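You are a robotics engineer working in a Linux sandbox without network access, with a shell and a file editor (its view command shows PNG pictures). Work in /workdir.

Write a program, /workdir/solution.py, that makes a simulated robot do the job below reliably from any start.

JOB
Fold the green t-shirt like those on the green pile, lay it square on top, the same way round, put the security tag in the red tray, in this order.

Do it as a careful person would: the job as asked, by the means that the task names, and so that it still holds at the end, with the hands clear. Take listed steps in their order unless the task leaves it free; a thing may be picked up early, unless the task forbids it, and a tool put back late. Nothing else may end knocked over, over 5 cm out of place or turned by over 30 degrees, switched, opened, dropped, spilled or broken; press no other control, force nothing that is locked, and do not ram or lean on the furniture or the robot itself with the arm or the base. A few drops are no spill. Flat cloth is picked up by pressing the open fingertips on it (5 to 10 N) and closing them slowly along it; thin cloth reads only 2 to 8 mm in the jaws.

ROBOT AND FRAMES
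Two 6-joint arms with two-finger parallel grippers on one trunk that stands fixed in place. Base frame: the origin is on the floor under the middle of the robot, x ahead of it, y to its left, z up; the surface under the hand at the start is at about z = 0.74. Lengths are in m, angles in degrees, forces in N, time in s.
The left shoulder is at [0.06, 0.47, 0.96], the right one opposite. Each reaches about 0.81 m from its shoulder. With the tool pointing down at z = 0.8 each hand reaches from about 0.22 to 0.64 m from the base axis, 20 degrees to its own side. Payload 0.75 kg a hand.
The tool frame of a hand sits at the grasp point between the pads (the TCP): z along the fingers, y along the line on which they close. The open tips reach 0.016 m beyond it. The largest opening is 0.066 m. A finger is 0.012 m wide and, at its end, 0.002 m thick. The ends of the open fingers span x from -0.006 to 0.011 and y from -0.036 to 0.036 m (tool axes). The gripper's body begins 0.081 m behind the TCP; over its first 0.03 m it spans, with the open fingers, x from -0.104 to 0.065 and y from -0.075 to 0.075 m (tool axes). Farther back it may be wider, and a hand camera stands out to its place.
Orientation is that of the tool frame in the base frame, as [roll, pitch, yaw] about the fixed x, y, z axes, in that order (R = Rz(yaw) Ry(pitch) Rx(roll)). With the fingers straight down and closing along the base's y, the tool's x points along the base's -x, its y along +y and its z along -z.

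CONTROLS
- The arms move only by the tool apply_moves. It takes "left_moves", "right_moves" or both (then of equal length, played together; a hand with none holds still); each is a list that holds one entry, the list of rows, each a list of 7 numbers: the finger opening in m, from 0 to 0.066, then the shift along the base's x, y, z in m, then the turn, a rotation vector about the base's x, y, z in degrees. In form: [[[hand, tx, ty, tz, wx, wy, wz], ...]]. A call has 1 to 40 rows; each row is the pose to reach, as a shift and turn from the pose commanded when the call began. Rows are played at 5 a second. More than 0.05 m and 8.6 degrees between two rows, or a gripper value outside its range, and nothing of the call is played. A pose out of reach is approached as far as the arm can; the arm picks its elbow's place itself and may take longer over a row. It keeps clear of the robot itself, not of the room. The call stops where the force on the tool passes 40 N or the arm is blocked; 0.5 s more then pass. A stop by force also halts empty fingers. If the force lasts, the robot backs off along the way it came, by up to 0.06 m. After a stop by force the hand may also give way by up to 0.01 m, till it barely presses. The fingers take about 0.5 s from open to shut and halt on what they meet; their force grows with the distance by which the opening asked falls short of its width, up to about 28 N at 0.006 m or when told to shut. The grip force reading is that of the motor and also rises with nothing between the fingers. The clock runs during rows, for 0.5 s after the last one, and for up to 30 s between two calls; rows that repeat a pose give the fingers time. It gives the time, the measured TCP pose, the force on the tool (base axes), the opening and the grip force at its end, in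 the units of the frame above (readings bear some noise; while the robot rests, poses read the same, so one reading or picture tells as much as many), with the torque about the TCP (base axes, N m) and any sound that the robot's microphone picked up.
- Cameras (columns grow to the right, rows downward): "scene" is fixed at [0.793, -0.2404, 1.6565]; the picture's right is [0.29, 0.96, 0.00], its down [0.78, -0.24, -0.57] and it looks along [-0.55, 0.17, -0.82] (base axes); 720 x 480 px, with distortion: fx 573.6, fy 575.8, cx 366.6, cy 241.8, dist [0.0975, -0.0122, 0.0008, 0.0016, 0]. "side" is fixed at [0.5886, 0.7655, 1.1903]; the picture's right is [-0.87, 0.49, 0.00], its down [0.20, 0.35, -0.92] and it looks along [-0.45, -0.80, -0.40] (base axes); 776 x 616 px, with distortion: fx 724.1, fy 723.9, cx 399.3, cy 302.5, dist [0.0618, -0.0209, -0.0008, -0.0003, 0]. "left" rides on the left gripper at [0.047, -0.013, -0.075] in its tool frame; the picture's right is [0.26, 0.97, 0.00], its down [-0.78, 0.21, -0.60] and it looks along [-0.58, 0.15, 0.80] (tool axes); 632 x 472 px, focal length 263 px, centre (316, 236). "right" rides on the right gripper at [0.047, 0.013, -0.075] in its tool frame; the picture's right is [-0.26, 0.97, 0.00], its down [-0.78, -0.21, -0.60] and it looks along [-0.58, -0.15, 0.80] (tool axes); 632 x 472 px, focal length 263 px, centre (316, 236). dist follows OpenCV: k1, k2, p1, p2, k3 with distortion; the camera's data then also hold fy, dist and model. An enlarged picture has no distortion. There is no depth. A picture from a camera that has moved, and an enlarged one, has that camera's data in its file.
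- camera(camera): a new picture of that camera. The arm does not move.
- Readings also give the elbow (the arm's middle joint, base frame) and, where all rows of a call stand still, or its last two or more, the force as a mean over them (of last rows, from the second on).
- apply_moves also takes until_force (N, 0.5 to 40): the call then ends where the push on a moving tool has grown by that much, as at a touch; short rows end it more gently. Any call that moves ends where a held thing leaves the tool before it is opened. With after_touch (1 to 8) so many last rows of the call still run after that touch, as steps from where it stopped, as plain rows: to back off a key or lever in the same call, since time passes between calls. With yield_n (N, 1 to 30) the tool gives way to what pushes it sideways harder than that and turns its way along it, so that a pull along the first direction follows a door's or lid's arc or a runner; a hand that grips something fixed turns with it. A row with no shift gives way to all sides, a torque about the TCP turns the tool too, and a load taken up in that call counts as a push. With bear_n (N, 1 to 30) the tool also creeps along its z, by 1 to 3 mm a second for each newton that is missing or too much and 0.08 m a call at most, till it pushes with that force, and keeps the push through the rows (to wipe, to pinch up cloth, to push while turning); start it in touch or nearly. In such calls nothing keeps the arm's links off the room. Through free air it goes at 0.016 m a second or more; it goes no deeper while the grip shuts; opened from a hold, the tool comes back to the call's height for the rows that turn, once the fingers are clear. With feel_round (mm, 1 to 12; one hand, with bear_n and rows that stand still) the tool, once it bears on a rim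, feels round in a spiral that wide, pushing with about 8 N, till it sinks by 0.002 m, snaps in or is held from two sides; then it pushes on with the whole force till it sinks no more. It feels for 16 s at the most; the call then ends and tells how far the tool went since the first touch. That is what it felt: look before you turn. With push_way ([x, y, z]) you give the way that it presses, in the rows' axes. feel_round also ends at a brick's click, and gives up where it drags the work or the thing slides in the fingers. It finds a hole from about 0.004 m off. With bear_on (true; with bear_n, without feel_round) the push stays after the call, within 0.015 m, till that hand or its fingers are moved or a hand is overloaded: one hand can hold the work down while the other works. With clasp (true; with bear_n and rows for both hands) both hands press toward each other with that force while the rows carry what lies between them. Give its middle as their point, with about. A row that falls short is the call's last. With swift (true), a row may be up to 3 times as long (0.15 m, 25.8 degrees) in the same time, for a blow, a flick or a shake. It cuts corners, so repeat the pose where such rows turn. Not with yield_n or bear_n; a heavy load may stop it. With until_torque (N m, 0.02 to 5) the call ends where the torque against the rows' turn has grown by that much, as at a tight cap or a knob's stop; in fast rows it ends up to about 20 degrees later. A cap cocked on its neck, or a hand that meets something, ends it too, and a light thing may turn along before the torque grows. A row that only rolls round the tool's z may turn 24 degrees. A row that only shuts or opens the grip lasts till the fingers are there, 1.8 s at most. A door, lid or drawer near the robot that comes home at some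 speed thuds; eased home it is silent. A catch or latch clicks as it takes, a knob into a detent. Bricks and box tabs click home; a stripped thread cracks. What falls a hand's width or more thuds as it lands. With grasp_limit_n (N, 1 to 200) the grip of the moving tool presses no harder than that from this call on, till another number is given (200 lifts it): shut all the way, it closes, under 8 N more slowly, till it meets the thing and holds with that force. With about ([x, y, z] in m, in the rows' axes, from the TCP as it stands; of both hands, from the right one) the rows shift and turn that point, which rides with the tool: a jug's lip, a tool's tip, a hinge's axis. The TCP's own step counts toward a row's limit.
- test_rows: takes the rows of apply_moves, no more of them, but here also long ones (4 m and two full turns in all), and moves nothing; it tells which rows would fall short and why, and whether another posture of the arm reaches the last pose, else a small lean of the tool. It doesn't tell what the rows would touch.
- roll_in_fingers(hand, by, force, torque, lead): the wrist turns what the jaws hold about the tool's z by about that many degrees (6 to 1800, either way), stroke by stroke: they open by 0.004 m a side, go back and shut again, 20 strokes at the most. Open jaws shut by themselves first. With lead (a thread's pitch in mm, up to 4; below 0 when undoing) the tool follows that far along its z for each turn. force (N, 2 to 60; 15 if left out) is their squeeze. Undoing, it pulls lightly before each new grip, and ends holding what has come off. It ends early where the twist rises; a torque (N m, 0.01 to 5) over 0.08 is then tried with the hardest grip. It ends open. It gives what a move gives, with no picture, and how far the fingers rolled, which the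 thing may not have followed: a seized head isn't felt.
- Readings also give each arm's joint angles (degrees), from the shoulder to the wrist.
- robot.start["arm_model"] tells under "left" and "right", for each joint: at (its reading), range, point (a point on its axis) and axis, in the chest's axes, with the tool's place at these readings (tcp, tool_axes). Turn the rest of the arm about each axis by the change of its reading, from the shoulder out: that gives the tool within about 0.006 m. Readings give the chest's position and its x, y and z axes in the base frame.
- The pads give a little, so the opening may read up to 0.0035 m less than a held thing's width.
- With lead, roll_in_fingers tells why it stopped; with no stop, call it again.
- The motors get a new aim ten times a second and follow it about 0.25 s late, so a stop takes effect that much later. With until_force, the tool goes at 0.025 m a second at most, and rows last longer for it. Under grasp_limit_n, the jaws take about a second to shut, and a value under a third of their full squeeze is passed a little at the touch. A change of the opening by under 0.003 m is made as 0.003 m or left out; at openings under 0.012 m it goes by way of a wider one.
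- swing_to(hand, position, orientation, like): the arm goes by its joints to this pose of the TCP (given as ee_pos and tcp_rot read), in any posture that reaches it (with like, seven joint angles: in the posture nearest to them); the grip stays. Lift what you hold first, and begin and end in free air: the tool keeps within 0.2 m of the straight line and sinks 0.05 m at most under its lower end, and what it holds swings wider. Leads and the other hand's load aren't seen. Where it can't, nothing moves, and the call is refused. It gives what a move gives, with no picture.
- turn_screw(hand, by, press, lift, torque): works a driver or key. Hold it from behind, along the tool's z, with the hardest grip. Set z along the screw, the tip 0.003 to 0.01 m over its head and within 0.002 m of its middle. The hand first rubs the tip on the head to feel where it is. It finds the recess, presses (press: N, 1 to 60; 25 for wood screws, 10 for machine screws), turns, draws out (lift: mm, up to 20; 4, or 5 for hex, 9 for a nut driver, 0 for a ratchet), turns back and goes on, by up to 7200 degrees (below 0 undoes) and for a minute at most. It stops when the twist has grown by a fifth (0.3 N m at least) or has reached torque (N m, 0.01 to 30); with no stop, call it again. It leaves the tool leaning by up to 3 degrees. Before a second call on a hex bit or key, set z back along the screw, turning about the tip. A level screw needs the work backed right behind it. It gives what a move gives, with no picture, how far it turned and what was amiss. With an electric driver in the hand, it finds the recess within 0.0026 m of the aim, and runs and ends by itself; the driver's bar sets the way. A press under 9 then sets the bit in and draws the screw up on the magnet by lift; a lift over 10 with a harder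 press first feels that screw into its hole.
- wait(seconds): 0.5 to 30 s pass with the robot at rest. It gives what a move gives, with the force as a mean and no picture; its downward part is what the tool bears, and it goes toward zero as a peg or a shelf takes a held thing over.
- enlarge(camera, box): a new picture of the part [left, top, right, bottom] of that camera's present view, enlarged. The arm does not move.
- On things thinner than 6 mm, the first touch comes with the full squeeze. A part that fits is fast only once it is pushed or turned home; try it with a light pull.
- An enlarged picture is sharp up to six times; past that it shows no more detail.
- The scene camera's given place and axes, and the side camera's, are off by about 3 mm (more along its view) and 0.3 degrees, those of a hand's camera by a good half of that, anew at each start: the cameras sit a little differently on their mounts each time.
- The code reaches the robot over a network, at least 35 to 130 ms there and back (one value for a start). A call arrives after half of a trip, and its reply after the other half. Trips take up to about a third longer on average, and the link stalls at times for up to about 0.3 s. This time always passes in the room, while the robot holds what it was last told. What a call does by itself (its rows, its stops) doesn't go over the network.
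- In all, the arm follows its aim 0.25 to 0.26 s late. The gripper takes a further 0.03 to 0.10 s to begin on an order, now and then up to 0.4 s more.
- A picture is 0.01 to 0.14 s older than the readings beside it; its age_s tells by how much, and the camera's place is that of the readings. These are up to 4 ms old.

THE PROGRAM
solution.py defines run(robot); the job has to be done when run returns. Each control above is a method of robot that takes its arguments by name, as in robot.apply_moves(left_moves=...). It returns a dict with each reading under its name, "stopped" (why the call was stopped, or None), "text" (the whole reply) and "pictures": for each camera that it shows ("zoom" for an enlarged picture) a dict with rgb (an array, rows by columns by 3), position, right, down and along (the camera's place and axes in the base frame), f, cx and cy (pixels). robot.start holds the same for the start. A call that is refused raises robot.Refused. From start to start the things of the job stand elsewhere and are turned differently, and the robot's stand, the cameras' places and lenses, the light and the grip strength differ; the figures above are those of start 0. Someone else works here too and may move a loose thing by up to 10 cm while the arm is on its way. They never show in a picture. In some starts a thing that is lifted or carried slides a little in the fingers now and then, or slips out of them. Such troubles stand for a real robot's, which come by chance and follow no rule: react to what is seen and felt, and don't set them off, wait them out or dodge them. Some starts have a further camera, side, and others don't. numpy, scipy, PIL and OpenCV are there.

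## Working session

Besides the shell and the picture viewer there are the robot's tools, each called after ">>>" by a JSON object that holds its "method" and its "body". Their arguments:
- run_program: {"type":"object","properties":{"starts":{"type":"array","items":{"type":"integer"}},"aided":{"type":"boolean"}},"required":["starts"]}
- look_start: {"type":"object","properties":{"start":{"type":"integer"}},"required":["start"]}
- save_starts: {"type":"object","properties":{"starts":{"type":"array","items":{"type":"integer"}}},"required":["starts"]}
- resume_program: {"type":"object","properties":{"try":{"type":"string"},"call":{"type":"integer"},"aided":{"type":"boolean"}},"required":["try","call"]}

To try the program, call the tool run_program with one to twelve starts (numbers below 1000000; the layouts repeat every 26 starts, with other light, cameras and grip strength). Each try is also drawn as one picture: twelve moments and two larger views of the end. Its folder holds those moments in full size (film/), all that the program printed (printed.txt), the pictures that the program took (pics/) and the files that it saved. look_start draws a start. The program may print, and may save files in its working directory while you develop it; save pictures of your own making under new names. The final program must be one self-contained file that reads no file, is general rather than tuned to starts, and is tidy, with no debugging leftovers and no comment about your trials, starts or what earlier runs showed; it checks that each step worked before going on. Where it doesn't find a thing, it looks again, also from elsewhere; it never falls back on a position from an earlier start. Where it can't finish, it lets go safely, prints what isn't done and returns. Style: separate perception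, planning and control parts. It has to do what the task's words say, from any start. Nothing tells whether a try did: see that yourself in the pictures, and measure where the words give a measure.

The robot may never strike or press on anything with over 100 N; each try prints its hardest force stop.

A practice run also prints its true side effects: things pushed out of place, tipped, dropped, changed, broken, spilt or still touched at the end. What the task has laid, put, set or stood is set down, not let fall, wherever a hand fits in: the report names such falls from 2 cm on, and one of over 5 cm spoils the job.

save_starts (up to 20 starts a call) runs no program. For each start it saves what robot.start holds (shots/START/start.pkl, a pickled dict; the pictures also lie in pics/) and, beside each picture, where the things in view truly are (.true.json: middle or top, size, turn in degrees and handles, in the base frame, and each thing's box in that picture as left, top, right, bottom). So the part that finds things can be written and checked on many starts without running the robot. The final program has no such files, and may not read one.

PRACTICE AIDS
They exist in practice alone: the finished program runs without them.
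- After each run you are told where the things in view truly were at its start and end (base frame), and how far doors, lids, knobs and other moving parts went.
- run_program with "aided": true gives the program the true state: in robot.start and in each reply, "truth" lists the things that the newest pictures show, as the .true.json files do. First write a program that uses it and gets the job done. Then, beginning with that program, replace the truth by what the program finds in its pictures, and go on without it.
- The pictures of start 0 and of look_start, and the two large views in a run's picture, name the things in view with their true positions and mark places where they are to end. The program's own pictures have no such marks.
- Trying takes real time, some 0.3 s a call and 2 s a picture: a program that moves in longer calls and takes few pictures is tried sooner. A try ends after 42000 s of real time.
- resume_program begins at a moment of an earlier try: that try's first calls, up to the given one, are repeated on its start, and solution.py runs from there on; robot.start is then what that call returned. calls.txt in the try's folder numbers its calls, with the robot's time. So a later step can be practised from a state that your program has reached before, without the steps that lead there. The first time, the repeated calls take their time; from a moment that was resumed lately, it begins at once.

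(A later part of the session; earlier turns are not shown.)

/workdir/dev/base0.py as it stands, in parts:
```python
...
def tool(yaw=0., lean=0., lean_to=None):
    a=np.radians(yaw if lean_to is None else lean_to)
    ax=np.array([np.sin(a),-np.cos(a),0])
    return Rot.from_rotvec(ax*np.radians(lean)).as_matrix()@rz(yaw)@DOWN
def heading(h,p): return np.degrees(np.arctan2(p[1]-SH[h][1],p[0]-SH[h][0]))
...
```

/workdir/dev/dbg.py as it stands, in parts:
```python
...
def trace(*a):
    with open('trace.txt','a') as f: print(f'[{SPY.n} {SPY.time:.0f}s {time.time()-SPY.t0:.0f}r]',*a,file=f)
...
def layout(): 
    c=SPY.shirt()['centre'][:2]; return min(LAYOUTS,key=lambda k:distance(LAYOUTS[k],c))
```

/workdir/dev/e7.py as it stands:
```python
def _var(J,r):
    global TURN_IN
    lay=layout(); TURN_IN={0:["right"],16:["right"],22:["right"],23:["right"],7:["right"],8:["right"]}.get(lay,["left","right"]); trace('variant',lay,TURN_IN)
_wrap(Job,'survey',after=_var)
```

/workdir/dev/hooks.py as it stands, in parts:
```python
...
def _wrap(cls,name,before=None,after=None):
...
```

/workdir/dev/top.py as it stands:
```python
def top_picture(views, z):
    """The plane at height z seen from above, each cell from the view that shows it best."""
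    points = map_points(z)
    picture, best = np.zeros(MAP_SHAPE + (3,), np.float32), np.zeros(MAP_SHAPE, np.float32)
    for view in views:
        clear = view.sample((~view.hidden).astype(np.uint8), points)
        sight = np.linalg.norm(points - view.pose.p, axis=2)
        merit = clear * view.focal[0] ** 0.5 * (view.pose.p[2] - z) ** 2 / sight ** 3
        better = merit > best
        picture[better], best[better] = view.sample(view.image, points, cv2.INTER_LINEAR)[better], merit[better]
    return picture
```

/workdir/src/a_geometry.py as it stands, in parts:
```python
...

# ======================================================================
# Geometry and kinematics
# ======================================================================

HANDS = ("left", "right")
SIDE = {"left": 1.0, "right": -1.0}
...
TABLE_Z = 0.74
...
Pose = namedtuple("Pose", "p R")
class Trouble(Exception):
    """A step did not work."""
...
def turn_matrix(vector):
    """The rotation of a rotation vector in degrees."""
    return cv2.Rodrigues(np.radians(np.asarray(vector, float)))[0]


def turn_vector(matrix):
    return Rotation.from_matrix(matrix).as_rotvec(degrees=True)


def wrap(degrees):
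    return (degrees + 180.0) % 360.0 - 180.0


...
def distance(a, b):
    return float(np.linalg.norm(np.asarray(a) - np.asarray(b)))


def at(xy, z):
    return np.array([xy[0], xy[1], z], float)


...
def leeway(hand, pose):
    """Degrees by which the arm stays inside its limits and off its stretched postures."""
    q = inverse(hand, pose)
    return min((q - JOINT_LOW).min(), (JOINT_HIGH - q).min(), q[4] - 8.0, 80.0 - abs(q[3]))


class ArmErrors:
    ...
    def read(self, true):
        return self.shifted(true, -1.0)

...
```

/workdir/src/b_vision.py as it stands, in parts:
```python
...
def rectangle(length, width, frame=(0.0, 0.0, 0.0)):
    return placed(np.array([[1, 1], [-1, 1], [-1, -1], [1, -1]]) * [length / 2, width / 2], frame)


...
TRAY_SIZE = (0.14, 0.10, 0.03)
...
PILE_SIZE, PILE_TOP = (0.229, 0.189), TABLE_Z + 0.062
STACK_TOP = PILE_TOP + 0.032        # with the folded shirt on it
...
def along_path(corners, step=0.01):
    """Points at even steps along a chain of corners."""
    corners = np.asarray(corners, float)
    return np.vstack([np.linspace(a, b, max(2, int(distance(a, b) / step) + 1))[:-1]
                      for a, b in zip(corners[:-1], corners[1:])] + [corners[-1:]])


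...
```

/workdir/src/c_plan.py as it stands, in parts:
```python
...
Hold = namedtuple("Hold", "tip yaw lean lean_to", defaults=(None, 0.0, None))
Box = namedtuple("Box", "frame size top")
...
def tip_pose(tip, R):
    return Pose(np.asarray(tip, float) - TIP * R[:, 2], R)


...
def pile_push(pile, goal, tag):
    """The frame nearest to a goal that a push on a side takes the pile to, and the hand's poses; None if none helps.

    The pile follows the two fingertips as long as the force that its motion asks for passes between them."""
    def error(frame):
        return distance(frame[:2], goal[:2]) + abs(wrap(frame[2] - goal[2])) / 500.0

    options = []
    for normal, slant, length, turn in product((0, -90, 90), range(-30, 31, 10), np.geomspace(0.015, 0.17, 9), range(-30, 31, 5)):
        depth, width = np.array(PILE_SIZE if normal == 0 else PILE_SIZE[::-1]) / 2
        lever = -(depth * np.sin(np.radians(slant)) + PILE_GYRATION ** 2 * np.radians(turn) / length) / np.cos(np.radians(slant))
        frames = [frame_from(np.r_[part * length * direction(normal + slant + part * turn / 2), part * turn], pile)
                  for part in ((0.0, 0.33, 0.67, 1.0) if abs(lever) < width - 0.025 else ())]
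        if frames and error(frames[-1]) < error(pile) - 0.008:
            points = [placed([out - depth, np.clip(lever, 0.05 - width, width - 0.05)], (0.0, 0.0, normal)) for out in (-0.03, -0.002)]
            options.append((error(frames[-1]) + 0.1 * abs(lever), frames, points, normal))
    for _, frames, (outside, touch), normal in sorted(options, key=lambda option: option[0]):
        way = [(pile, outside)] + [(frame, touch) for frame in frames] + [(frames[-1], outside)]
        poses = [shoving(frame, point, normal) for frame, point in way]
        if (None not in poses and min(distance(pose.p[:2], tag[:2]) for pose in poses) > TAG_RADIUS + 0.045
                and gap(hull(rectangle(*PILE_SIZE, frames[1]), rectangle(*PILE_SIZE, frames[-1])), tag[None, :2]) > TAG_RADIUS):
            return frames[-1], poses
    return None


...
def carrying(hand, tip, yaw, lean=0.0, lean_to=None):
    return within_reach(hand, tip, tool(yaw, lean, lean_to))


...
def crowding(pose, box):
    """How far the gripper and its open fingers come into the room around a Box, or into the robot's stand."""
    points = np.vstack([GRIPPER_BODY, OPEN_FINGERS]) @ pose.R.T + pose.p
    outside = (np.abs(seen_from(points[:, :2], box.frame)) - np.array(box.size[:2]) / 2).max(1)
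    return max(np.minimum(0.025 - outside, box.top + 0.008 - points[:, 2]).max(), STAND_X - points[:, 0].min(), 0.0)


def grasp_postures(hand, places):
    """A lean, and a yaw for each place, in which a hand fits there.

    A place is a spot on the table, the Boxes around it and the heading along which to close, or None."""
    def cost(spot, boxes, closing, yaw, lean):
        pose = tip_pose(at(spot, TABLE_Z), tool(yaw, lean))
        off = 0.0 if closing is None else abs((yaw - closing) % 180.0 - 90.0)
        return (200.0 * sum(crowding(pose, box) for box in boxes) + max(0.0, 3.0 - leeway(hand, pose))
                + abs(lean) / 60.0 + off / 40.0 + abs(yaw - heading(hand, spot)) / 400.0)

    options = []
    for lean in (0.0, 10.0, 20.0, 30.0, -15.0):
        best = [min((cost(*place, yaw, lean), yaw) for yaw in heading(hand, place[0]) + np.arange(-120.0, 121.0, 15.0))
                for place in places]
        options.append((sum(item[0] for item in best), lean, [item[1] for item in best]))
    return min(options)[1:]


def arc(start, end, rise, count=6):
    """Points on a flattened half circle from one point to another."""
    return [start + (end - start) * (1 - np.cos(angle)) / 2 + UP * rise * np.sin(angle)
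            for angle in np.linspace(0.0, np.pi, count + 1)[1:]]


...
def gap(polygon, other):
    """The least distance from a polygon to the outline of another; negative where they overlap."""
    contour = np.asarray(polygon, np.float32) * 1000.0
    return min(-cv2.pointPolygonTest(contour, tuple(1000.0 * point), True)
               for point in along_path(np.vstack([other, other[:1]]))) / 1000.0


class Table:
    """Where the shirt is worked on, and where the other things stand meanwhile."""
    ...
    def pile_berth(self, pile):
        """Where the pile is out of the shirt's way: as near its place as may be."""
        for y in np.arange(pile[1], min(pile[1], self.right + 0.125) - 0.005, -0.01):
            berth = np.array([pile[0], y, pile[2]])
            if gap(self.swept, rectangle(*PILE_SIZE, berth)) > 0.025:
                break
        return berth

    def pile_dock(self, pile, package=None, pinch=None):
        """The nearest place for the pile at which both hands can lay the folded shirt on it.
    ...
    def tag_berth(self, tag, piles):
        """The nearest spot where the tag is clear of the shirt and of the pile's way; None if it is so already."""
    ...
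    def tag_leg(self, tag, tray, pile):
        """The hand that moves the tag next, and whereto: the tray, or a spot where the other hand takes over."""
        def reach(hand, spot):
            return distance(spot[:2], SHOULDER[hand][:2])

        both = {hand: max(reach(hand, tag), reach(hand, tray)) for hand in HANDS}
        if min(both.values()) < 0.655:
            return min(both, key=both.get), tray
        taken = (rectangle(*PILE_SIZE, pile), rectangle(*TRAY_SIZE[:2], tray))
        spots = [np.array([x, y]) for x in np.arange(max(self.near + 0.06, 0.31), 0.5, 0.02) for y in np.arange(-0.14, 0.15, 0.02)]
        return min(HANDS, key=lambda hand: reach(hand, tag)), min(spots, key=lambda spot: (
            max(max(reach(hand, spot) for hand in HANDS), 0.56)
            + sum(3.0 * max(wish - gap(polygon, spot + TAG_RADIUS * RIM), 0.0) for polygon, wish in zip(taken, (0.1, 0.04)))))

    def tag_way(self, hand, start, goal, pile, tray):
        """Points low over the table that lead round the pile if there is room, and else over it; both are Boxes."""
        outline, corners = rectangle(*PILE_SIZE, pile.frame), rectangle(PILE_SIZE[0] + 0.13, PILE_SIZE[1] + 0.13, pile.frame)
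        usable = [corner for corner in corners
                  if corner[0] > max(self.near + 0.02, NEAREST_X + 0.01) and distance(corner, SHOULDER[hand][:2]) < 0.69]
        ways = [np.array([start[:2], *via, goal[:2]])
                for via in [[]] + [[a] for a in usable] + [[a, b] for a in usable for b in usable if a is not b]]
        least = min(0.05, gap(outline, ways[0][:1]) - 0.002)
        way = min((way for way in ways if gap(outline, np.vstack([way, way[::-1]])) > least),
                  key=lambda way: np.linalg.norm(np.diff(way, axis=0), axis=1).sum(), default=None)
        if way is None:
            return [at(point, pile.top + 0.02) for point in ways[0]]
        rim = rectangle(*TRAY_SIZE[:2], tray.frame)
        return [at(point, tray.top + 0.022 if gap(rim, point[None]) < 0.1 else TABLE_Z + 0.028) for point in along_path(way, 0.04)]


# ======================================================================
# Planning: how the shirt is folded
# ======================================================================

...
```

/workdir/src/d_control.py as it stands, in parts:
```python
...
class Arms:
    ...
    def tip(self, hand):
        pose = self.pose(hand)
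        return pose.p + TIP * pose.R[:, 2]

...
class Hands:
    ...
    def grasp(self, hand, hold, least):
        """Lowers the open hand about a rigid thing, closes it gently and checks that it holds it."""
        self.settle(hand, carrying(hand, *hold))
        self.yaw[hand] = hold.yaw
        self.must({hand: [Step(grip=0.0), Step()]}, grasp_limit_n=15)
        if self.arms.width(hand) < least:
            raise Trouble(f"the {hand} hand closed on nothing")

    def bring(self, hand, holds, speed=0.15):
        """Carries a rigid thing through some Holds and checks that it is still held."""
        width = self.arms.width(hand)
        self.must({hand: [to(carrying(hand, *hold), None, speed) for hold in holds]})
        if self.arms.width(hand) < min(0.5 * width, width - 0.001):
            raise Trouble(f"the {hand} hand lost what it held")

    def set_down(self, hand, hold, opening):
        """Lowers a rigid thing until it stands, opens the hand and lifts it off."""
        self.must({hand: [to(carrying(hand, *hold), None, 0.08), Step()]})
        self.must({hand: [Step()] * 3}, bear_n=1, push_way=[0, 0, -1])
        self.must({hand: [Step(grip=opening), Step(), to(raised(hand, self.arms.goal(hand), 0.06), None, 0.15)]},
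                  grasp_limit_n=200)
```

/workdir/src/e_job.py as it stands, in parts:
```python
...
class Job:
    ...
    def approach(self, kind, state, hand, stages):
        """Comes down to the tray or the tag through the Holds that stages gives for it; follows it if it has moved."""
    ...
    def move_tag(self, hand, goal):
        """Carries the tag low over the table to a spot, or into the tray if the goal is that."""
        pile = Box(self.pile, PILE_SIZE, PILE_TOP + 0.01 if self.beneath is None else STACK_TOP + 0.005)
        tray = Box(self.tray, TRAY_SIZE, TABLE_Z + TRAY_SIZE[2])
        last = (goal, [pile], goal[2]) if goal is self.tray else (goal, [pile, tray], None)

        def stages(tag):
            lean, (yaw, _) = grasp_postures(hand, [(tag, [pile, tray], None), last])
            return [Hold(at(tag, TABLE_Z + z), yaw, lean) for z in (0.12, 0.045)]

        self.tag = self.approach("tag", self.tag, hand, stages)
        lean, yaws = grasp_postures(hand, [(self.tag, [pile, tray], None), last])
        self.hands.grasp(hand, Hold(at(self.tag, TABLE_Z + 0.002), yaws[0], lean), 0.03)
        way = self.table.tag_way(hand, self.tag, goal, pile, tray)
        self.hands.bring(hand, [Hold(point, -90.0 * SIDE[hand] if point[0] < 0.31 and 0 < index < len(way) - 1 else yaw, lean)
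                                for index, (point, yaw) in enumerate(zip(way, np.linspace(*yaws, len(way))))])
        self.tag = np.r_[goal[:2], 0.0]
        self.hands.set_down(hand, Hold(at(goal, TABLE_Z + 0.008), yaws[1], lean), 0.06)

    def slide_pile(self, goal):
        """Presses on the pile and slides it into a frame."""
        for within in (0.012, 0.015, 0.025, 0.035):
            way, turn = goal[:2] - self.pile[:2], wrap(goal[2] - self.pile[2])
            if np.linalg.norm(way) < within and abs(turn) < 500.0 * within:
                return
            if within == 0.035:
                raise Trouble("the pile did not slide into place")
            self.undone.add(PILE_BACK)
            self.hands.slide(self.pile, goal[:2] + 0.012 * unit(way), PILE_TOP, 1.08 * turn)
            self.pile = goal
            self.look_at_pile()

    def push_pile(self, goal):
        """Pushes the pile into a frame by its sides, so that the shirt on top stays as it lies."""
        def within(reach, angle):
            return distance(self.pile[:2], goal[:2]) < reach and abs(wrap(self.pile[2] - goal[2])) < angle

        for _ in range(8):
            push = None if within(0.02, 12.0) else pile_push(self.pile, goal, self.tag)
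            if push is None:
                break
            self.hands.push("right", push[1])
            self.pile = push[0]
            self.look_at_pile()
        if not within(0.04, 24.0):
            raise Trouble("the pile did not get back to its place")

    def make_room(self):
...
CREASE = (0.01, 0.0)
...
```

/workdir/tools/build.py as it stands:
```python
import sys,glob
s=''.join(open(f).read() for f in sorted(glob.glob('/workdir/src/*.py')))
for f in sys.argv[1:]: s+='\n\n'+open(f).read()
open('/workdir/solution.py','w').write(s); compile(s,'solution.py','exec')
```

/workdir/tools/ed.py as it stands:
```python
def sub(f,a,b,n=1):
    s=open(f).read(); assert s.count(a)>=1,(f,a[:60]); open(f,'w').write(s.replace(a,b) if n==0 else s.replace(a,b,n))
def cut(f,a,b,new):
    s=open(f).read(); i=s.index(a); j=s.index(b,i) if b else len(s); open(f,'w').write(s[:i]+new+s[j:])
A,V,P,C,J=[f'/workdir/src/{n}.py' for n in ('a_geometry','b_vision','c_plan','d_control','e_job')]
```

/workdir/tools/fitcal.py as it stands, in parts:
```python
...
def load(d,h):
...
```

```bash
cd /workdir && cat > tools/plain.py <<'E'
import glob,pickle
exec(compile(''.join(open(f).read() for f in sorted(glob.glob('/workdir/src/*.py'))),'plain','exec'))
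np.set_printoptions(precision=3,suppress=True,linewidth=200)
L={k:[np.array(x) if np.ndim(x) else x for x in v] for k,v in pickle.load(open('/workdir/tools/layouts.pkl','rb')).items()}
E
cat > tools/tagways.py <<'E'
exec(open('/workdir/tools/plain.py').read())
for k,(near,left,pile,tray,tag) in sorted(L.items()):
    T=Table(near,left)
    aside=T.pile_berth(pile); b=T.tag_berth(tag,[pile,aside,T.pile_dock(aside)])
    legs=[('right',tag,b)] if b is not None else []
    t=tag if b is None else np.r_[b,0]
    for _ in range(3):
        h,g=T.tag_leg(t,tray,pile); legs.append((h,t,g)); t=np.r_[g[:2],0]
        if g is tray: break
    out=[]
    for hand,t,goal in legs:
        P=Box(pile,PILE_SIZE,STACK_TOP); Tr=Box(tray,TRAY_SIZE,TABLE_Z+0.03)
        last=(goal,[P],goal[2]) if goal is tray else (goal,[P,Tr],None)
        lean,yaws=grasp_postures(hand,[(t,[P,Tr],None),last]); way=T.tag_way(hand,t,goal,P,Tr)
        holds=[Hold(at(t,TABLE_Z+.002),yaws[0],lean)]+(tag_holds(hand,way,yaws,lean) if 'tag_holds' in globals() else [Hold(point, -90.0 * SIDE[hand] if point[0] < 0.31 and 0 < index < len(way) - 1 else yaw, lean) for index, (point, yaw) in enumerate(zip(way, np.linspace(*yaws, len(way))))])
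        ps=[carrying(hand,*h) for h in holds]; lw=[]; cr=[]
        for a,b_ in zip(ps,ps[1:]):
            tv=turn_vector(b_.R@a.R.T); qs=[Pose(a.p+(b_.p-a.p)*f,turn_matrix(tv*f)@a.R) for f in np.linspace(0,1,8)]; lw+=[leeway(hand,q) for q in qs]; cr+=[crowding(q,P) for q in qs]
        out.append(f"{hand[0]} {np.round(t[:2],2)}>{np.round(goal[:2],2)} {np.round(yaws)} l{lean:.0f} lw{min(lw):.0f} c{max(cr)*1000:.0f} z{max(w[2] for w in way):.2f}")
    print(k,' | '.join(out).replace('0.','.').replace('[ ','[').replace('  ',' '))
E
python3 tools/tagways.py
```

```text
0 r [.3 -.45]>[.31 -.02] [65. 61.] l10 lw10 c6 z.77 | l [.31 -.02]>[.34 .31] [-63. -75.] l0 lw14 c0 z.79
1 r [.36 -.26]>[.29 -.36] [64. 26.] l0 lw21 c0 z.77 | r [.29 -.36]>[.31 -.02] [26. 61.] l0 lw15 c3 z.77 | l [.31 -.02]>[.41 .34] [-63. -8.] l0 lw14 c0 z.79
2 r [.32 -.43]>[.32 -.53] [-7. -88.] l0 lw17 c0 z.77 | r [.32 -.53]>[.34 . ] [-88. 6.] l0 lw16 c0 z.77 | l [.34 . ]>[.49 .15] [-6. -52.] l0 lw15 c0 z.79
3 r [.33 -.41]>[.29 -.55] [-2. 11.] l10 lw4 c10 z.77 | r [.29 -.55]>[.36 .11] [-79. 63.] l30 lw-30 c26 z.79
5 r [.3 -.31]>[.29 -.46] [33. 1.] l0 lw19 c1 z.77 | r [.29 -.46]>[.31 -.02] [1. 61.] l0 lw12 c3 z.77 | l [.31 -.02]>[.42 .19] [-63. -98.] l0 lw14 c0 z.79
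7 r [.28 -.3 ]>[.29 -.49] [39. -94.] l-15 lw-1 c49 z.77 | r [.29 -.49]>[.31 -.02] [-94. 61.] l-15 lw-1 c47 z.77 | l [.31 -.02]>[.4 .28] [-63. -74.] l0 lw14 c0 z.79
8 r [.48 -.38]>[.4 -.5] [-3. -5.] l0 lw29 c0 z.77 | r [.4 -.5]>[.34 .02] [-5. 61.] l0 lw13 c0 z.77 | l [.34 .02]>[.5 .41] [-103. -68.] l0 lw18 c0 z.79
9 r [.33 -.51]>[.31 -.02] [67. 61.] l0 lw17 c0 z.79 | l [.31 -.02]>[.39 .11] [-63. -92.] l0 lw14 c0 z.79
10 r [.3 -.2]>[.29 -.44] [19. 83.] l10 lw15 c19 z.77 | r [.29 -.44]>[.31 -.02] [-67. 61.] l0 lw13 c22 z.77 | l [.31 -.02]>[.42 .32] [-63. 52.] l0 lw14 c0 z.79
11 r [.33 -.28]>[.31 -.39] [35. 17.] l0 lw22 c0 z.77 | r [.31 -.39]>[.33 . ] [17. 6.] l0 lw16 c0 z.77 | l [.33 . ]>[.39 .24] [-6. -65.] l0 lw15 c0 z.79
12 r [.45 -.17]>[.36 -.49] [-8. -3.] l10 lw28 c0 z.85 | r [.36 -.49]>[.38 . ] [-63. 56.] l0 lw18 c0 z.85 | l [.38 . ]>[.46 .42] [-56. 68.] l0 lw9 c0 z.79
13 r [.26 -.41]>[.31 -.02] [17. 61.] l-15 lw10 c11 z.77 | l [.31 -.02]>[.48 .16] [-63. -112.] l0 lw14 c0 z.79
14 r [.36 -.38]>[.29 -.45] [18. 8.] l10 lw6 c0 z.77 | r [.29 -.45]>[.31 -.02] [-7. 61.] l0 lw13 c4 z.77 | l [.31 -.02]>[.39 .2 ] [-63. -55.] l0 lw14 c0 z.79
15 r [.5 -.38]>[.36 -.65] [-3. -31.] l10 lw15 c0 z.77 | r [.36 -.65]>[.38 . ] [-31. 56.] l10 lw11 c0 z.77 | l [.38 . ]>[.47 .24] [-56. -104.] l0 lw9 c0 z.79
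16 r [.35 -.38]>[.31 -.49] [-12. -5.] l0 lw21 c0 z.77 | r [.31 -.49]>[.31 .06] [-5. 65.] l0 lw10 c0 z.85 | l [.31 .06]>[.38 .36] [-14. 57.] l0 lw26 c0 z.79
17 r [.33 -.4 ]>[.31 -.53] [15. -13.] l0 lw18 c0 z.77 | r [.31 -.53]>[.33 . ] [-13. 6.] l0 lw16 c0 z.77 | l [.33 . ]>[.41 .15] [-6. -117.] l0 lw15 c0 z.79
18 r [.31 -.28]>[.35 -.64] [53. -45.] l-15 lw5 c0 z.77 | r [.35 -.64]>[.31 -.02] [-45. 61.] l-15 lw5 c0 z.77 | l [.31 -.02]>[.45 .27] [-63. 48.] l0 lw14 c0 z.79
19 r [.28 -.28]>[.29 -.39] [11. 4.] l0 lw20 c9 z.77 | r [.29 -.39]>[.31 -.02] [4. 61.] l0 lw14 c3 z.77 | l [.31 -.02]>[.38 .26] [-63. -64.] l0 lw14 c0 z.79
20 r [.41 -.15]>[.32 -.38] [72. 19.] l0 lw23 c0 z.77 | r [.32 -.38]>[.34 . ] [19. 6.] l0 lw17 c0 z.77 | l [.34 . ]>[.38 .38] [-6. 6.] l0 lw15 c0 z.79
21 r [.36 -.25]>[.29 -.39] [52. 5.] l0 lw20 c0 z.77 | r [.29 -.39]>[.31 -.02] [5. 61.] l0 lw14 c3 z.77 | l [.31 -.02]>[.35 .28] [-63. -78.] l0 lw14 c0 z.79
22 r [.4 -.48]>[.37 -.51] [-2. -7.] l10 lw9 c0 z.77 | r [.37 -.51]>[.31 -.02] [-7. 61.] l10 lw7 c0 z.77 | l [.31 -.02]>[.49 .25] [-63. -102.] l0 lw14 c0 z.79
23 r [.3 -.44]>[.35 .06] [68. 76.] l10 lw10 c0 z.79
24 r [.26 -.44]>[.31 -.02] [-5. 61.] l0 lw9 c11 z.85 | l [.31 -.02]>[.37 .3 ] [-63. -89.] l0 lw14 c0 z.79
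25 r [.32 -.34]>[.29 -.49] [26. 85.] l10 lw4 c2 z.77 | r [.29 -.49]>[.31 -.02] [85. 61.] l10 lw16 c0 z.77 | l [.31 -.02]>[.39 .25] [-63. -48.] l0 lw14 c0 z.79
```

```bash
cd /workdir && cat > /tmp/e.py <<'E'
exec(open('/workdir/tools/ed.py').read())
cut(P,'def grasp_postures','def arc(','''def level_holds(hand, way, boxes, closing=None):
    """Holds of one lean in which a hand fits between Boxes at the points of a way and turns little on it.

    At the last point the fingers close along the heading given."""
    def cost(point, yaw, lean):
        pose = tip_pose(point, tool(yaw, lean))
        return 200.0 * max(crowding(pose, box) for box in boxes) + max(0.0, 3.0 - leeway(hand, pose))

    yaws = heading(hand, np.mean(way, axis=0)) + np.arange(-135.0, 136.0, 15.0)
    turning = ((yaws[:, None] - yaws) / 60.0) ** 2
    options = []
    for lean in (0.0, 10.0, 20.0, -15.0):
        totals, chains = abs(lean) / 30.0 + np.abs(yaws - yaws.mean()) / 400.0, [[] for _ in yaws]
        for point in way:
            chains = [chains[before] + [Hold(point, yaw, lean)] for before, yaw in zip((totals + turning).argmin(1), yaws)]
            totals = (totals + turning).min(1) + [cost(point, yaw, lean) for yaw in yaws]
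        if closing is not None:
            totals += np.abs((yaws - closing) % 180.0 - 90.0) / 40.0
        options.append((totals.min(), chains[totals.argmin()]))
    return min(options, key=lambda option: option[0])[1]


''')
sub(P,'if min(both.values()) < 0.655:','if min(both.values()) < 0.62:')
sub(P,'''        """Points low over the table that lead round the pile if there is room, and else over it; both are Boxes."""''','''        """Points from the table to the table that lead low round the pile if there is room, else over it; both are Boxes."""''')
cut(P,'''        if way is None:
            return [at(point, pile.top''','''

# ======================================================================
# Planning: how''','''        rim = rectangle(*TRAY_SIZE[:2], tray.frame)
        if way is None:
            lifted = [at(point, pile.top + 0.02) for point in along_path(ways[0], 0.04)]
        else:
            lifted = [at(point, tray.top + 0.022 if gap(rim, point[None]) < 0.1 else TABLE_Z + 0.028) for point in along_path(way, 0.04)]
        return [at(start, TABLE_Z + 0.002)] + lifted + [at(goal, TABLE_Z + 0.008)]
''')
cut(J,'''        last = (goal, [pile], goal[2]) if''','    def slide_pile','''        around = ([pile], goal[2]) if goal is self.tray else ([pile, tray],)

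        def plan(tag):
            return level_holds(hand, self.table.tag_way(hand, tag, goal, pile, tray), *around)

        def stages(tag):
            first = plan(tag)[0]
            return [first._replace(tip=at(tag, TABLE_Z + z)) for z in (0.12, 0.045)]

        self.tag = self.approach("tag", self.tag, hand, stages)
        first, *between, last = plan(self.tag)
        self.hands.grasp(hand, first, 0.03)
        self.hands.bring(hand, between)
        self.tag = np.r_[goal[:2], 0.0]
        self.hands.set_down(hand, last, 0.06)

''')
f='/workdir/tools/tagways.py'
cut(f,'        last=(goal','        ps=[carr',"        way=T.tag_way(hand,t,goal,P,Tr); holds=level_holds(hand,way,*(([P],goal[2]) if goal is tray else ([P,Tr],))); yaws=[holds[0].yaw,holds[len(holds)//2].yaw,holds[-1].yaw]; lean=holds[0].lean\n")
E
python3 /tmp/e.py; time python3 tools/tagways.py | cut -d'|' -f1,2
```

```text
0 r [.3 -.45]>[.31 -.02] [59. 59. 59.] l10 lw9 c0 z.77 | l [.31 -.02]>[.34 .31] [-81. -81. -81.] l0 lw14 c0 z.79
1 r [.36 -.26]>[.29 -.36] [76. 76. 76.] l0 lw17 c0 z.77 | r [.29 -.36]>[.31 -.02] [19. 19. 19.] l0 lw15 c0 z.77 
2 r [.32 -.43]>[.32 -.53] [-2. -2. -2.] l0 lw17 c0 z.77 | r [.32 -.53]>[.34 . ] [68. 68. 68.] l0 lw15 c0 z.77 
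3 r [.33 -.41]>[.29 -.55] [13. 13. 13.] l0 lw15 c0 z.77 | r [.29 -.55]>[.31 -.02] [23. 23. 23.] l0 lw14 c3 z.79 
5 r [.3 -.31]>[.29 -.46] [19. 19. 19.] l0 lw14 c0 z.77 | r [.29 -.46]>[.31 -.02] [29. 29. 29.] l0 lw12 c0 z.77 
7 r [.28 -.3 ]>[.29 -.49] [5. 5. 5.] l0 lw14 c0 z.77 | r [.29 -.49]>[.31 -.02] [27. 27. 27.] l0 lw12 c3 z.77 
8 r [.48 -.38]>[.4 -.5] [-1. -1. -1.] l0 lw26 c0 z.77 | r [.4 -.5]>[.34 .02] [38. 38. 38.] l0 lw11 c0 z.77 
9 r [.33 -.51]>[.31 -.02] [69. 69. 69.] l0 lw17 c0 z.79 | l [.31 -.02]>[.39 .11] [-101. -101. -101.] l0 lw14 c0 z.79
10 r [.3 -.2]>[.29 -.44] [18. 18. 18.] l0 lw14 c3 z.77 | r [.29 -.44]>[.31 -.02] [-75. -3. -3.] l0 lw13 c5 z.77 
11 r [.33 -.28]>[.31 -.39] [42. 42. 42.] l0 lw17 c0 z.77 | r [.31 -.39]>[.33 . ] [46. 46. 46.] l0 lw16 c0 z.77 
12 r [.45 -.17]>[.36 -.49] [-8. -8. -8.] l10 lw7 c0 z.85 | r [.36 -.49]>[.38 . ] [111. 111. 111.] l0 lw10 c0 z.85 
13 r [.26 -.41]>[.31 -.02] [18. 18. 18.] l-15 lw12 c0 z.77 | l [.31 -.02]>[.48 .16] [-11. -11. -11.] l0 lw14 c0 z.79
14 r [.36 -.38]>[.29 -.45] [-78. -78. -78.] l10 lw16 c0 z.77 | r [.29 -.45]>[.31 -.02] [74. 74. 74.] l0 lw13 c0 z.77 
15 r [.5 -.38]>[.36 -.65] [-4. -4. -4.] l10 lw14 c0 z.77 | r [.36 -.65]>[.38 . ] [25. 25. 25.] l10 lw13 c0 z.77 
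16 r [.35 -.38]>[.31 -.49] [-8. -8. -8.] l0 lw16 c0 z.77 | r [.31 -.49]>[.31 .06] [45. 45. 45.] l0 lw4 c0 z.85 
17 r [.33 -.4 ]>[.31 -.53] [1. 1. 1.] l0 lw17 c0 z.77 | r [.31 -.53]>[.33 . ] [38. 38. 38.] l0 lw16 c0 z.77 
18 r [.31 -.28]>[.35 -.64] [-26. -26. -11.] l0 lw18 c4 z.77 | r [.35 -.64]>[.31 -.02] [119. 134. 134.] l10 lw11 c0 z.77 
19 r [.28 -.28]>[.29 -.39] [16. 16. 16.] l0 lw15 c0 z.77 | r [.29 -.39]>[.31 -.02] [78. 78. 78.] l0 lw14 c0 z.77 
20 r [.41 -.15]>[.32 -.38] [79. 79. 79.] l0 lw18 c0 z.77 | r [.32 -.38]>[.34 . ] [46. 46. 46.] l0 lw15 c0 z.77 
21 r [.36 -.25]>[.29 -.39] [45. 3. 3.] l0 lw15 c0 z.77 | r [.29 -.39]>[.31 -.02] [78. 78. 78.] l0 lw14 c0 z.77 
22 r [.4 -.48]>[.37 -.51] [-4. -4. -4.] l10 lw8 c0 z.77 | r [.37 -.51]>[.31 -.02] [36. 36. 36.] l10 lw13 c0 z.77 
23 r [.3 -.44]>[.35 .06] [77. 77. 77.] l10 lw10 c0 z.79
24 r [.26 -.44]>[.31 -.02] [2. 2. 2.] l0 lw9 c9 z.85 | l [.31 -.02]>[.37 .3 ] [-95. -95. -95.] l0 lw14 c0 z.79
25 r [.32 -.34]>[.29 -.49] [57. 57. 72.] l0 lw14 c0 z.77 | r [.29 -.49]>[.31 -.02] [87. 87. 87.] l10 lw16 c0 z.77 
real	0m8.646s
user	0m8.805s
sys	0m0.048s
```

```bash
cd /workdir && cat > /tmp/e.py <<'E'
exec(open('/workdir/tools/ed.py').read())
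cut(J,'''        around = ([pile], goal[2]) if''','    def slide_pile','''        around = ([pile], goal[2]) if goal is self.tray else ([pile, tray],)
        holds = []

        def stages(tag):
            if not holds or distance(holds[0].tip[:2], tag[:2]) > 0.02:
                holds[:] = level_holds(hand, self.table.tag_way(hand, tag, goal, pile, tray), *around)
            return [holds[0]._replace(tip=at(tag, TABLE_Z + z)) for z in (0.12, 0.045)]

        self.tag = self.approach("tag", self.tag, hand, stages)
        self.hands.grasp(hand, holds[0]._replace(tip=at(self.tag, holds[0].tip[2])), 0.03)
        self.hands.bring(hand, holds[1:-1])
        self.tag = np.r_[goal[:2], 0.0]
        self.hands.set_down(hand, holds[-1], 0.06)

''')
E
python3 /tmp/e.py; cat > tools/pushsim.py <<'E'
exec(open('/workdir/tools/plain.py').read())
import time
rng=np.random.default_rng(0)
for k,(near,left,home,tray,tag) in sorted(L.items()):
    T=Table(near,left); aside=T.pile_berth(home); dock=T.pile_dock(aside); b=T.tag_berth(tag,[home,aside,dock]); t=tag if b is None else np.r_[b,0]
    res=[]
    for trial in range(3):
        pile=dock+np.r_[rng.normal(0,0.006,2),rng.normal(0,3)]; n=0; t0=time.time()
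        for _ in range(8):
            if distance(pile[:2],home[:2])<0.02 and abs(wrap(pile[2]-home[2]))<12: break
            p=pile_push(pile,home,t)
            if p is None: n+=100; break
            d=distance(p[0][:2],pile[:2]); pile=p[0]+(trial>0)*np.r_[rng.normal(0,0.003+0.1*d,2),rng.normal(0,2+60*d)]; n+=1
        res.append(f"{n}:{distance(pile[:2],home[:2])*1000:.0f}mm {wrap(pile[2]-home[2]):.0f}°")
    print(k,np.round(dock,2),np.round(home,2),res,f"{(time.time()-t0):.1f}s")
E
python3 tools/pushsim.py
```

```text
0 [ 0.41 -0.18 13.  ] [ 0.51 -0.4  13.  ] ['2:2mm 2°', '2:13mm -2°', '2:8mm -5°'] 0.3s
1 [ 0.41 -0.13  0.  ] [  0.6  -0.3 -26. ] ['2:17mm 2°', '2:5mm -1°', '3:9mm 3°'] 0.4s
2 [ 0.41 -0.17 10.  ] [  0.57  -0.53 -16.  ] ['3:3mm -1°', '4:2mm -1°', '3:14mm 4°'] 0.4s
3 [ 0.41 -0.18 14.  ] [ 0.5  -0.59 14.  ] ['3:8mm 1°', '3:13mm 5°', '4:8mm 1°'] 0.5s
5 [ 0.41 -0.13  0.  ] [  0.56  -0.52 -12.  ] ['4:4mm 0°', '4:1mm 7°', '3:12mm -11°'] 0.4s
7 [ 0.41 -0.18 14.  ] [ 0.5  -0.47 14.  ] ['2:13mm -1°', '2:10mm -2°', '3:5mm 3°'] 0.4s
8 [ 0.41 -0.13  0.  ] [ 0.54 -0.17 -9.  ] ['2:6mm 3°', '103:57mm 0°', '2:10mm -5°'] 0.3s
9 [ 0.41 -0.17 10.  ] [  0.57  -0.5  -19.  ] ['3:9mm 1°', '2:17mm 6°', '3:9mm -4°'] 0.4s
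10 [ 0.41 -0.2  18.04] [ 0.49 -0.31 18.04] ['1:9mm -2°', '2:16mm -7°', '2:10mm 3°'] 0.3s
11 [ 0.43 -0.18 17.  ] [ 0.62 -0.37 17.  ] ['2:15mm -1°', '3:14mm -0°', '2:18mm 1°'] 0.3s
12 [ 0.42 -0.19 18.  ] [ 0.55 -0.34 18.  ] ['2:1mm 1°', '2:11mm -1°', '2:20mm -9°'] 0.3s
13 [ 0.41 -0.13  0.  ] [  0.58  -0.43 -11.  ] ['103:27mm 3°', '103:21mm -4°', '3:14mm -3°'] 0.4s
14 [ 0.41 -0.17 11.  ] [ 0.55 -0.5  11.  ] ['2:14mm 1°', '3:13mm 3°', '2:15mm -11°'] 0.3s
15 [ 0.42 -0.16 10.  ] [  0.59  -0.58 -22.  ] ['3:8mm 2°', '3:15mm 5°', '4:6mm -4°'] 0.6s
16 [ 0.41 -0.13  0.  ] [  0.42  -0.18 -11.  ] ['1:8mm 1°', '1:16mm -2°', '1:11mm 6°'] 0.1s
17 [ 0.41 -0.19 15.  ] [ 0.59 -0.64 15.  ] ['3:15mm -1°', '4:8mm 7°', '4:6mm -5°'] 0.6s
18 [ 0.41 -0.16  7.  ] [ 0.39 -0.45  7.  ] ['2:10mm -0°', '3:9mm -6°', '2:16mm -11°'] 0.3s
19 [ 0.41 -0.13  0.  ] [  0.57  -0.38 -18.32] ['2:10mm 1°', '2:3mm 12°', '3:11mm 11°'] 0.5s
20 [ 0.41 -0.13  0.  ] [ 0.64 -0.2  -9.  ] ['2:3mm -1°', '3:11mm -10°', '3:9mm -4°'] 0.5s
21 [ 0.41 -0.13  0.  ] [  0.57  -0.39 -25.  ] ['3:3mm -0°', '3:6mm 4°', '3:9mm -2°'] 0.4s
22 [ 0.41 -0.13  0.  ] [ 0.58 -0.39 -5.  ] ['3:3mm 1°', '3:3mm -4°', '102:34mm -2°'] 0.4s
23 [ 0.41 -0.17 10.  ] [ 0.54 -0.5  -8.  ] ['2:18mm -0°', '2:1mm -3°', '4:13mm -0°'] 0.6s
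24 [ 0.41 -0.24 31.97] [ 0.45 -0.37 31.97] ['1:17mm -3°', '1:14mm 2°', '2:4mm -1°'] 0.3s
25 [ 0.41 -0.13  0.  ] [  0.52  -0.43 -30.  ] ['2:18mm 1°', '2:10mm -4°', '3:7mm 9°'] 0.4s
```

```bash
cd /workdir && cat > /tmp/e.py <<'E'
exec(open('/workdir/tools/ed.py').read())
sub(P,'''    The pile follows the two fingertips as long as the force that its motion asks for passes between them."""
    def error(frame):
        return distance(frame[:2], goal[:2]) + abs(wrap(frame[2] - goal[2])) / 500.0
''','''    The pile follows the two fingertips as long as the force that its motion asks for passes between them.
    Its far side is out of reach, so it is rather left too near."""
    def error(frame):
        return distance(frame[:2], goal[:2] - [0.008, 0.0]) + abs(wrap(frame[2] - goal[2])) / 500.0
''')
sub(J,'''            raise Trouble("the pile did not get back to its place")
''','''            self.slide_pile(goal)
''')
open('/workdir/dev/v21.py','w').write('''def _var(J,r):
    global CREASE
    lay=layout(); CREASE=(0.025,0.022) if lay in (1,3,8,15,20,24) else (0.01,0.0); trace('variant',lay,CREASE)
_wrap(Job,'survey',after=_var)
''')
E
python3 /tmp/e.py; python3 tools/pushsim.py | grep "'10"; python3 tools/build.py dev/top.py dev/dbg.py dev/hooks.py dev/v21.py; for s in 3 12 ; do (OMP_NUM_THREADS=1 python3 tools/mock.py $s 2>&1 | tail -5 | cut -c1-150 | sed "s/^/$s: /") & done; wait; grep -h "variant\|HANG\|JUDGE\|Trace\|LETGO" /tmp/mock/{3,12}/trace.txt | cut -c1-120 | head
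```

```text
8 [ 0.41 -0.13  0.  ] [ 0.54 -0.17 -9.  ] ['2:6mm 3°', '103:57mm 0°', '2:16mm -4°'] 0.3s
20 [ 0.41 -0.13  0.  ] [ 0.64 -0.2  -9.  ] ['2:9mm 0°', '2:15mm -10°', '104:33mm 4°'] 1.0s
12: ok 341.79999999999995
3: ok 349.6000000000001
[31 28s 13r] variant 3 (0.025, 0.022)
[159 231s 15r] HANG 4 yaw -38 L [0, 66, 1] miss [0 0 0] [0 0 0] neck [155, -146, -250] own [232, -179, -277] [154, -234,
[161 234s 15r] HANG 6 yaw 12 L [0, 66, 0] miss [0 0 0] [0 0 0] neck [-109, 90, -250] own [-84, 11, -277] [-177, 35, -278
[163 237s 15r] HANG 8 yaw 12 L [0, 66, 0] miss [0 0 0] [0 0 0] neck [-4, 90, -168] own [21, 10, -195] [-72, 36, -196] [1
[167 248s 15r] JUDGE drape pile [ 0.504 -0.589 14.   ] corners [[-13, 572], [-68, 387], [92, 381], [88, 582]] neck [59, 
[175 263s 15r] JUDGE square pile [ 0.504 -0.589 14.   ] corners [[-13, 572], [-68, 387], [92, 381], [88, 582]] neck [59,
[31 28s 12r] variant 12 (0.01, 0.0)
[166 245s 14r] HANG 4 yaw -38 L [0, 65, 0] miss [0 0 0] [0 0 0] neck [62, 149, -266] own [142, 123, -293] [68, 62, -294]
[168 249s 14r] HANG 6 yaw 18 L [0, 65, 0] miss [0 0 0] [0 0 0] neck [105, 327, -266] own [129, 246, -293] [37, 274, -294
[170 251s 14r] HANG 8 yaw 18 L [0, 65, 0] miss [0 0 0] [0 0 0] neck [210, 327, -184] own [233, 246, -211] [141, 274, -21
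```

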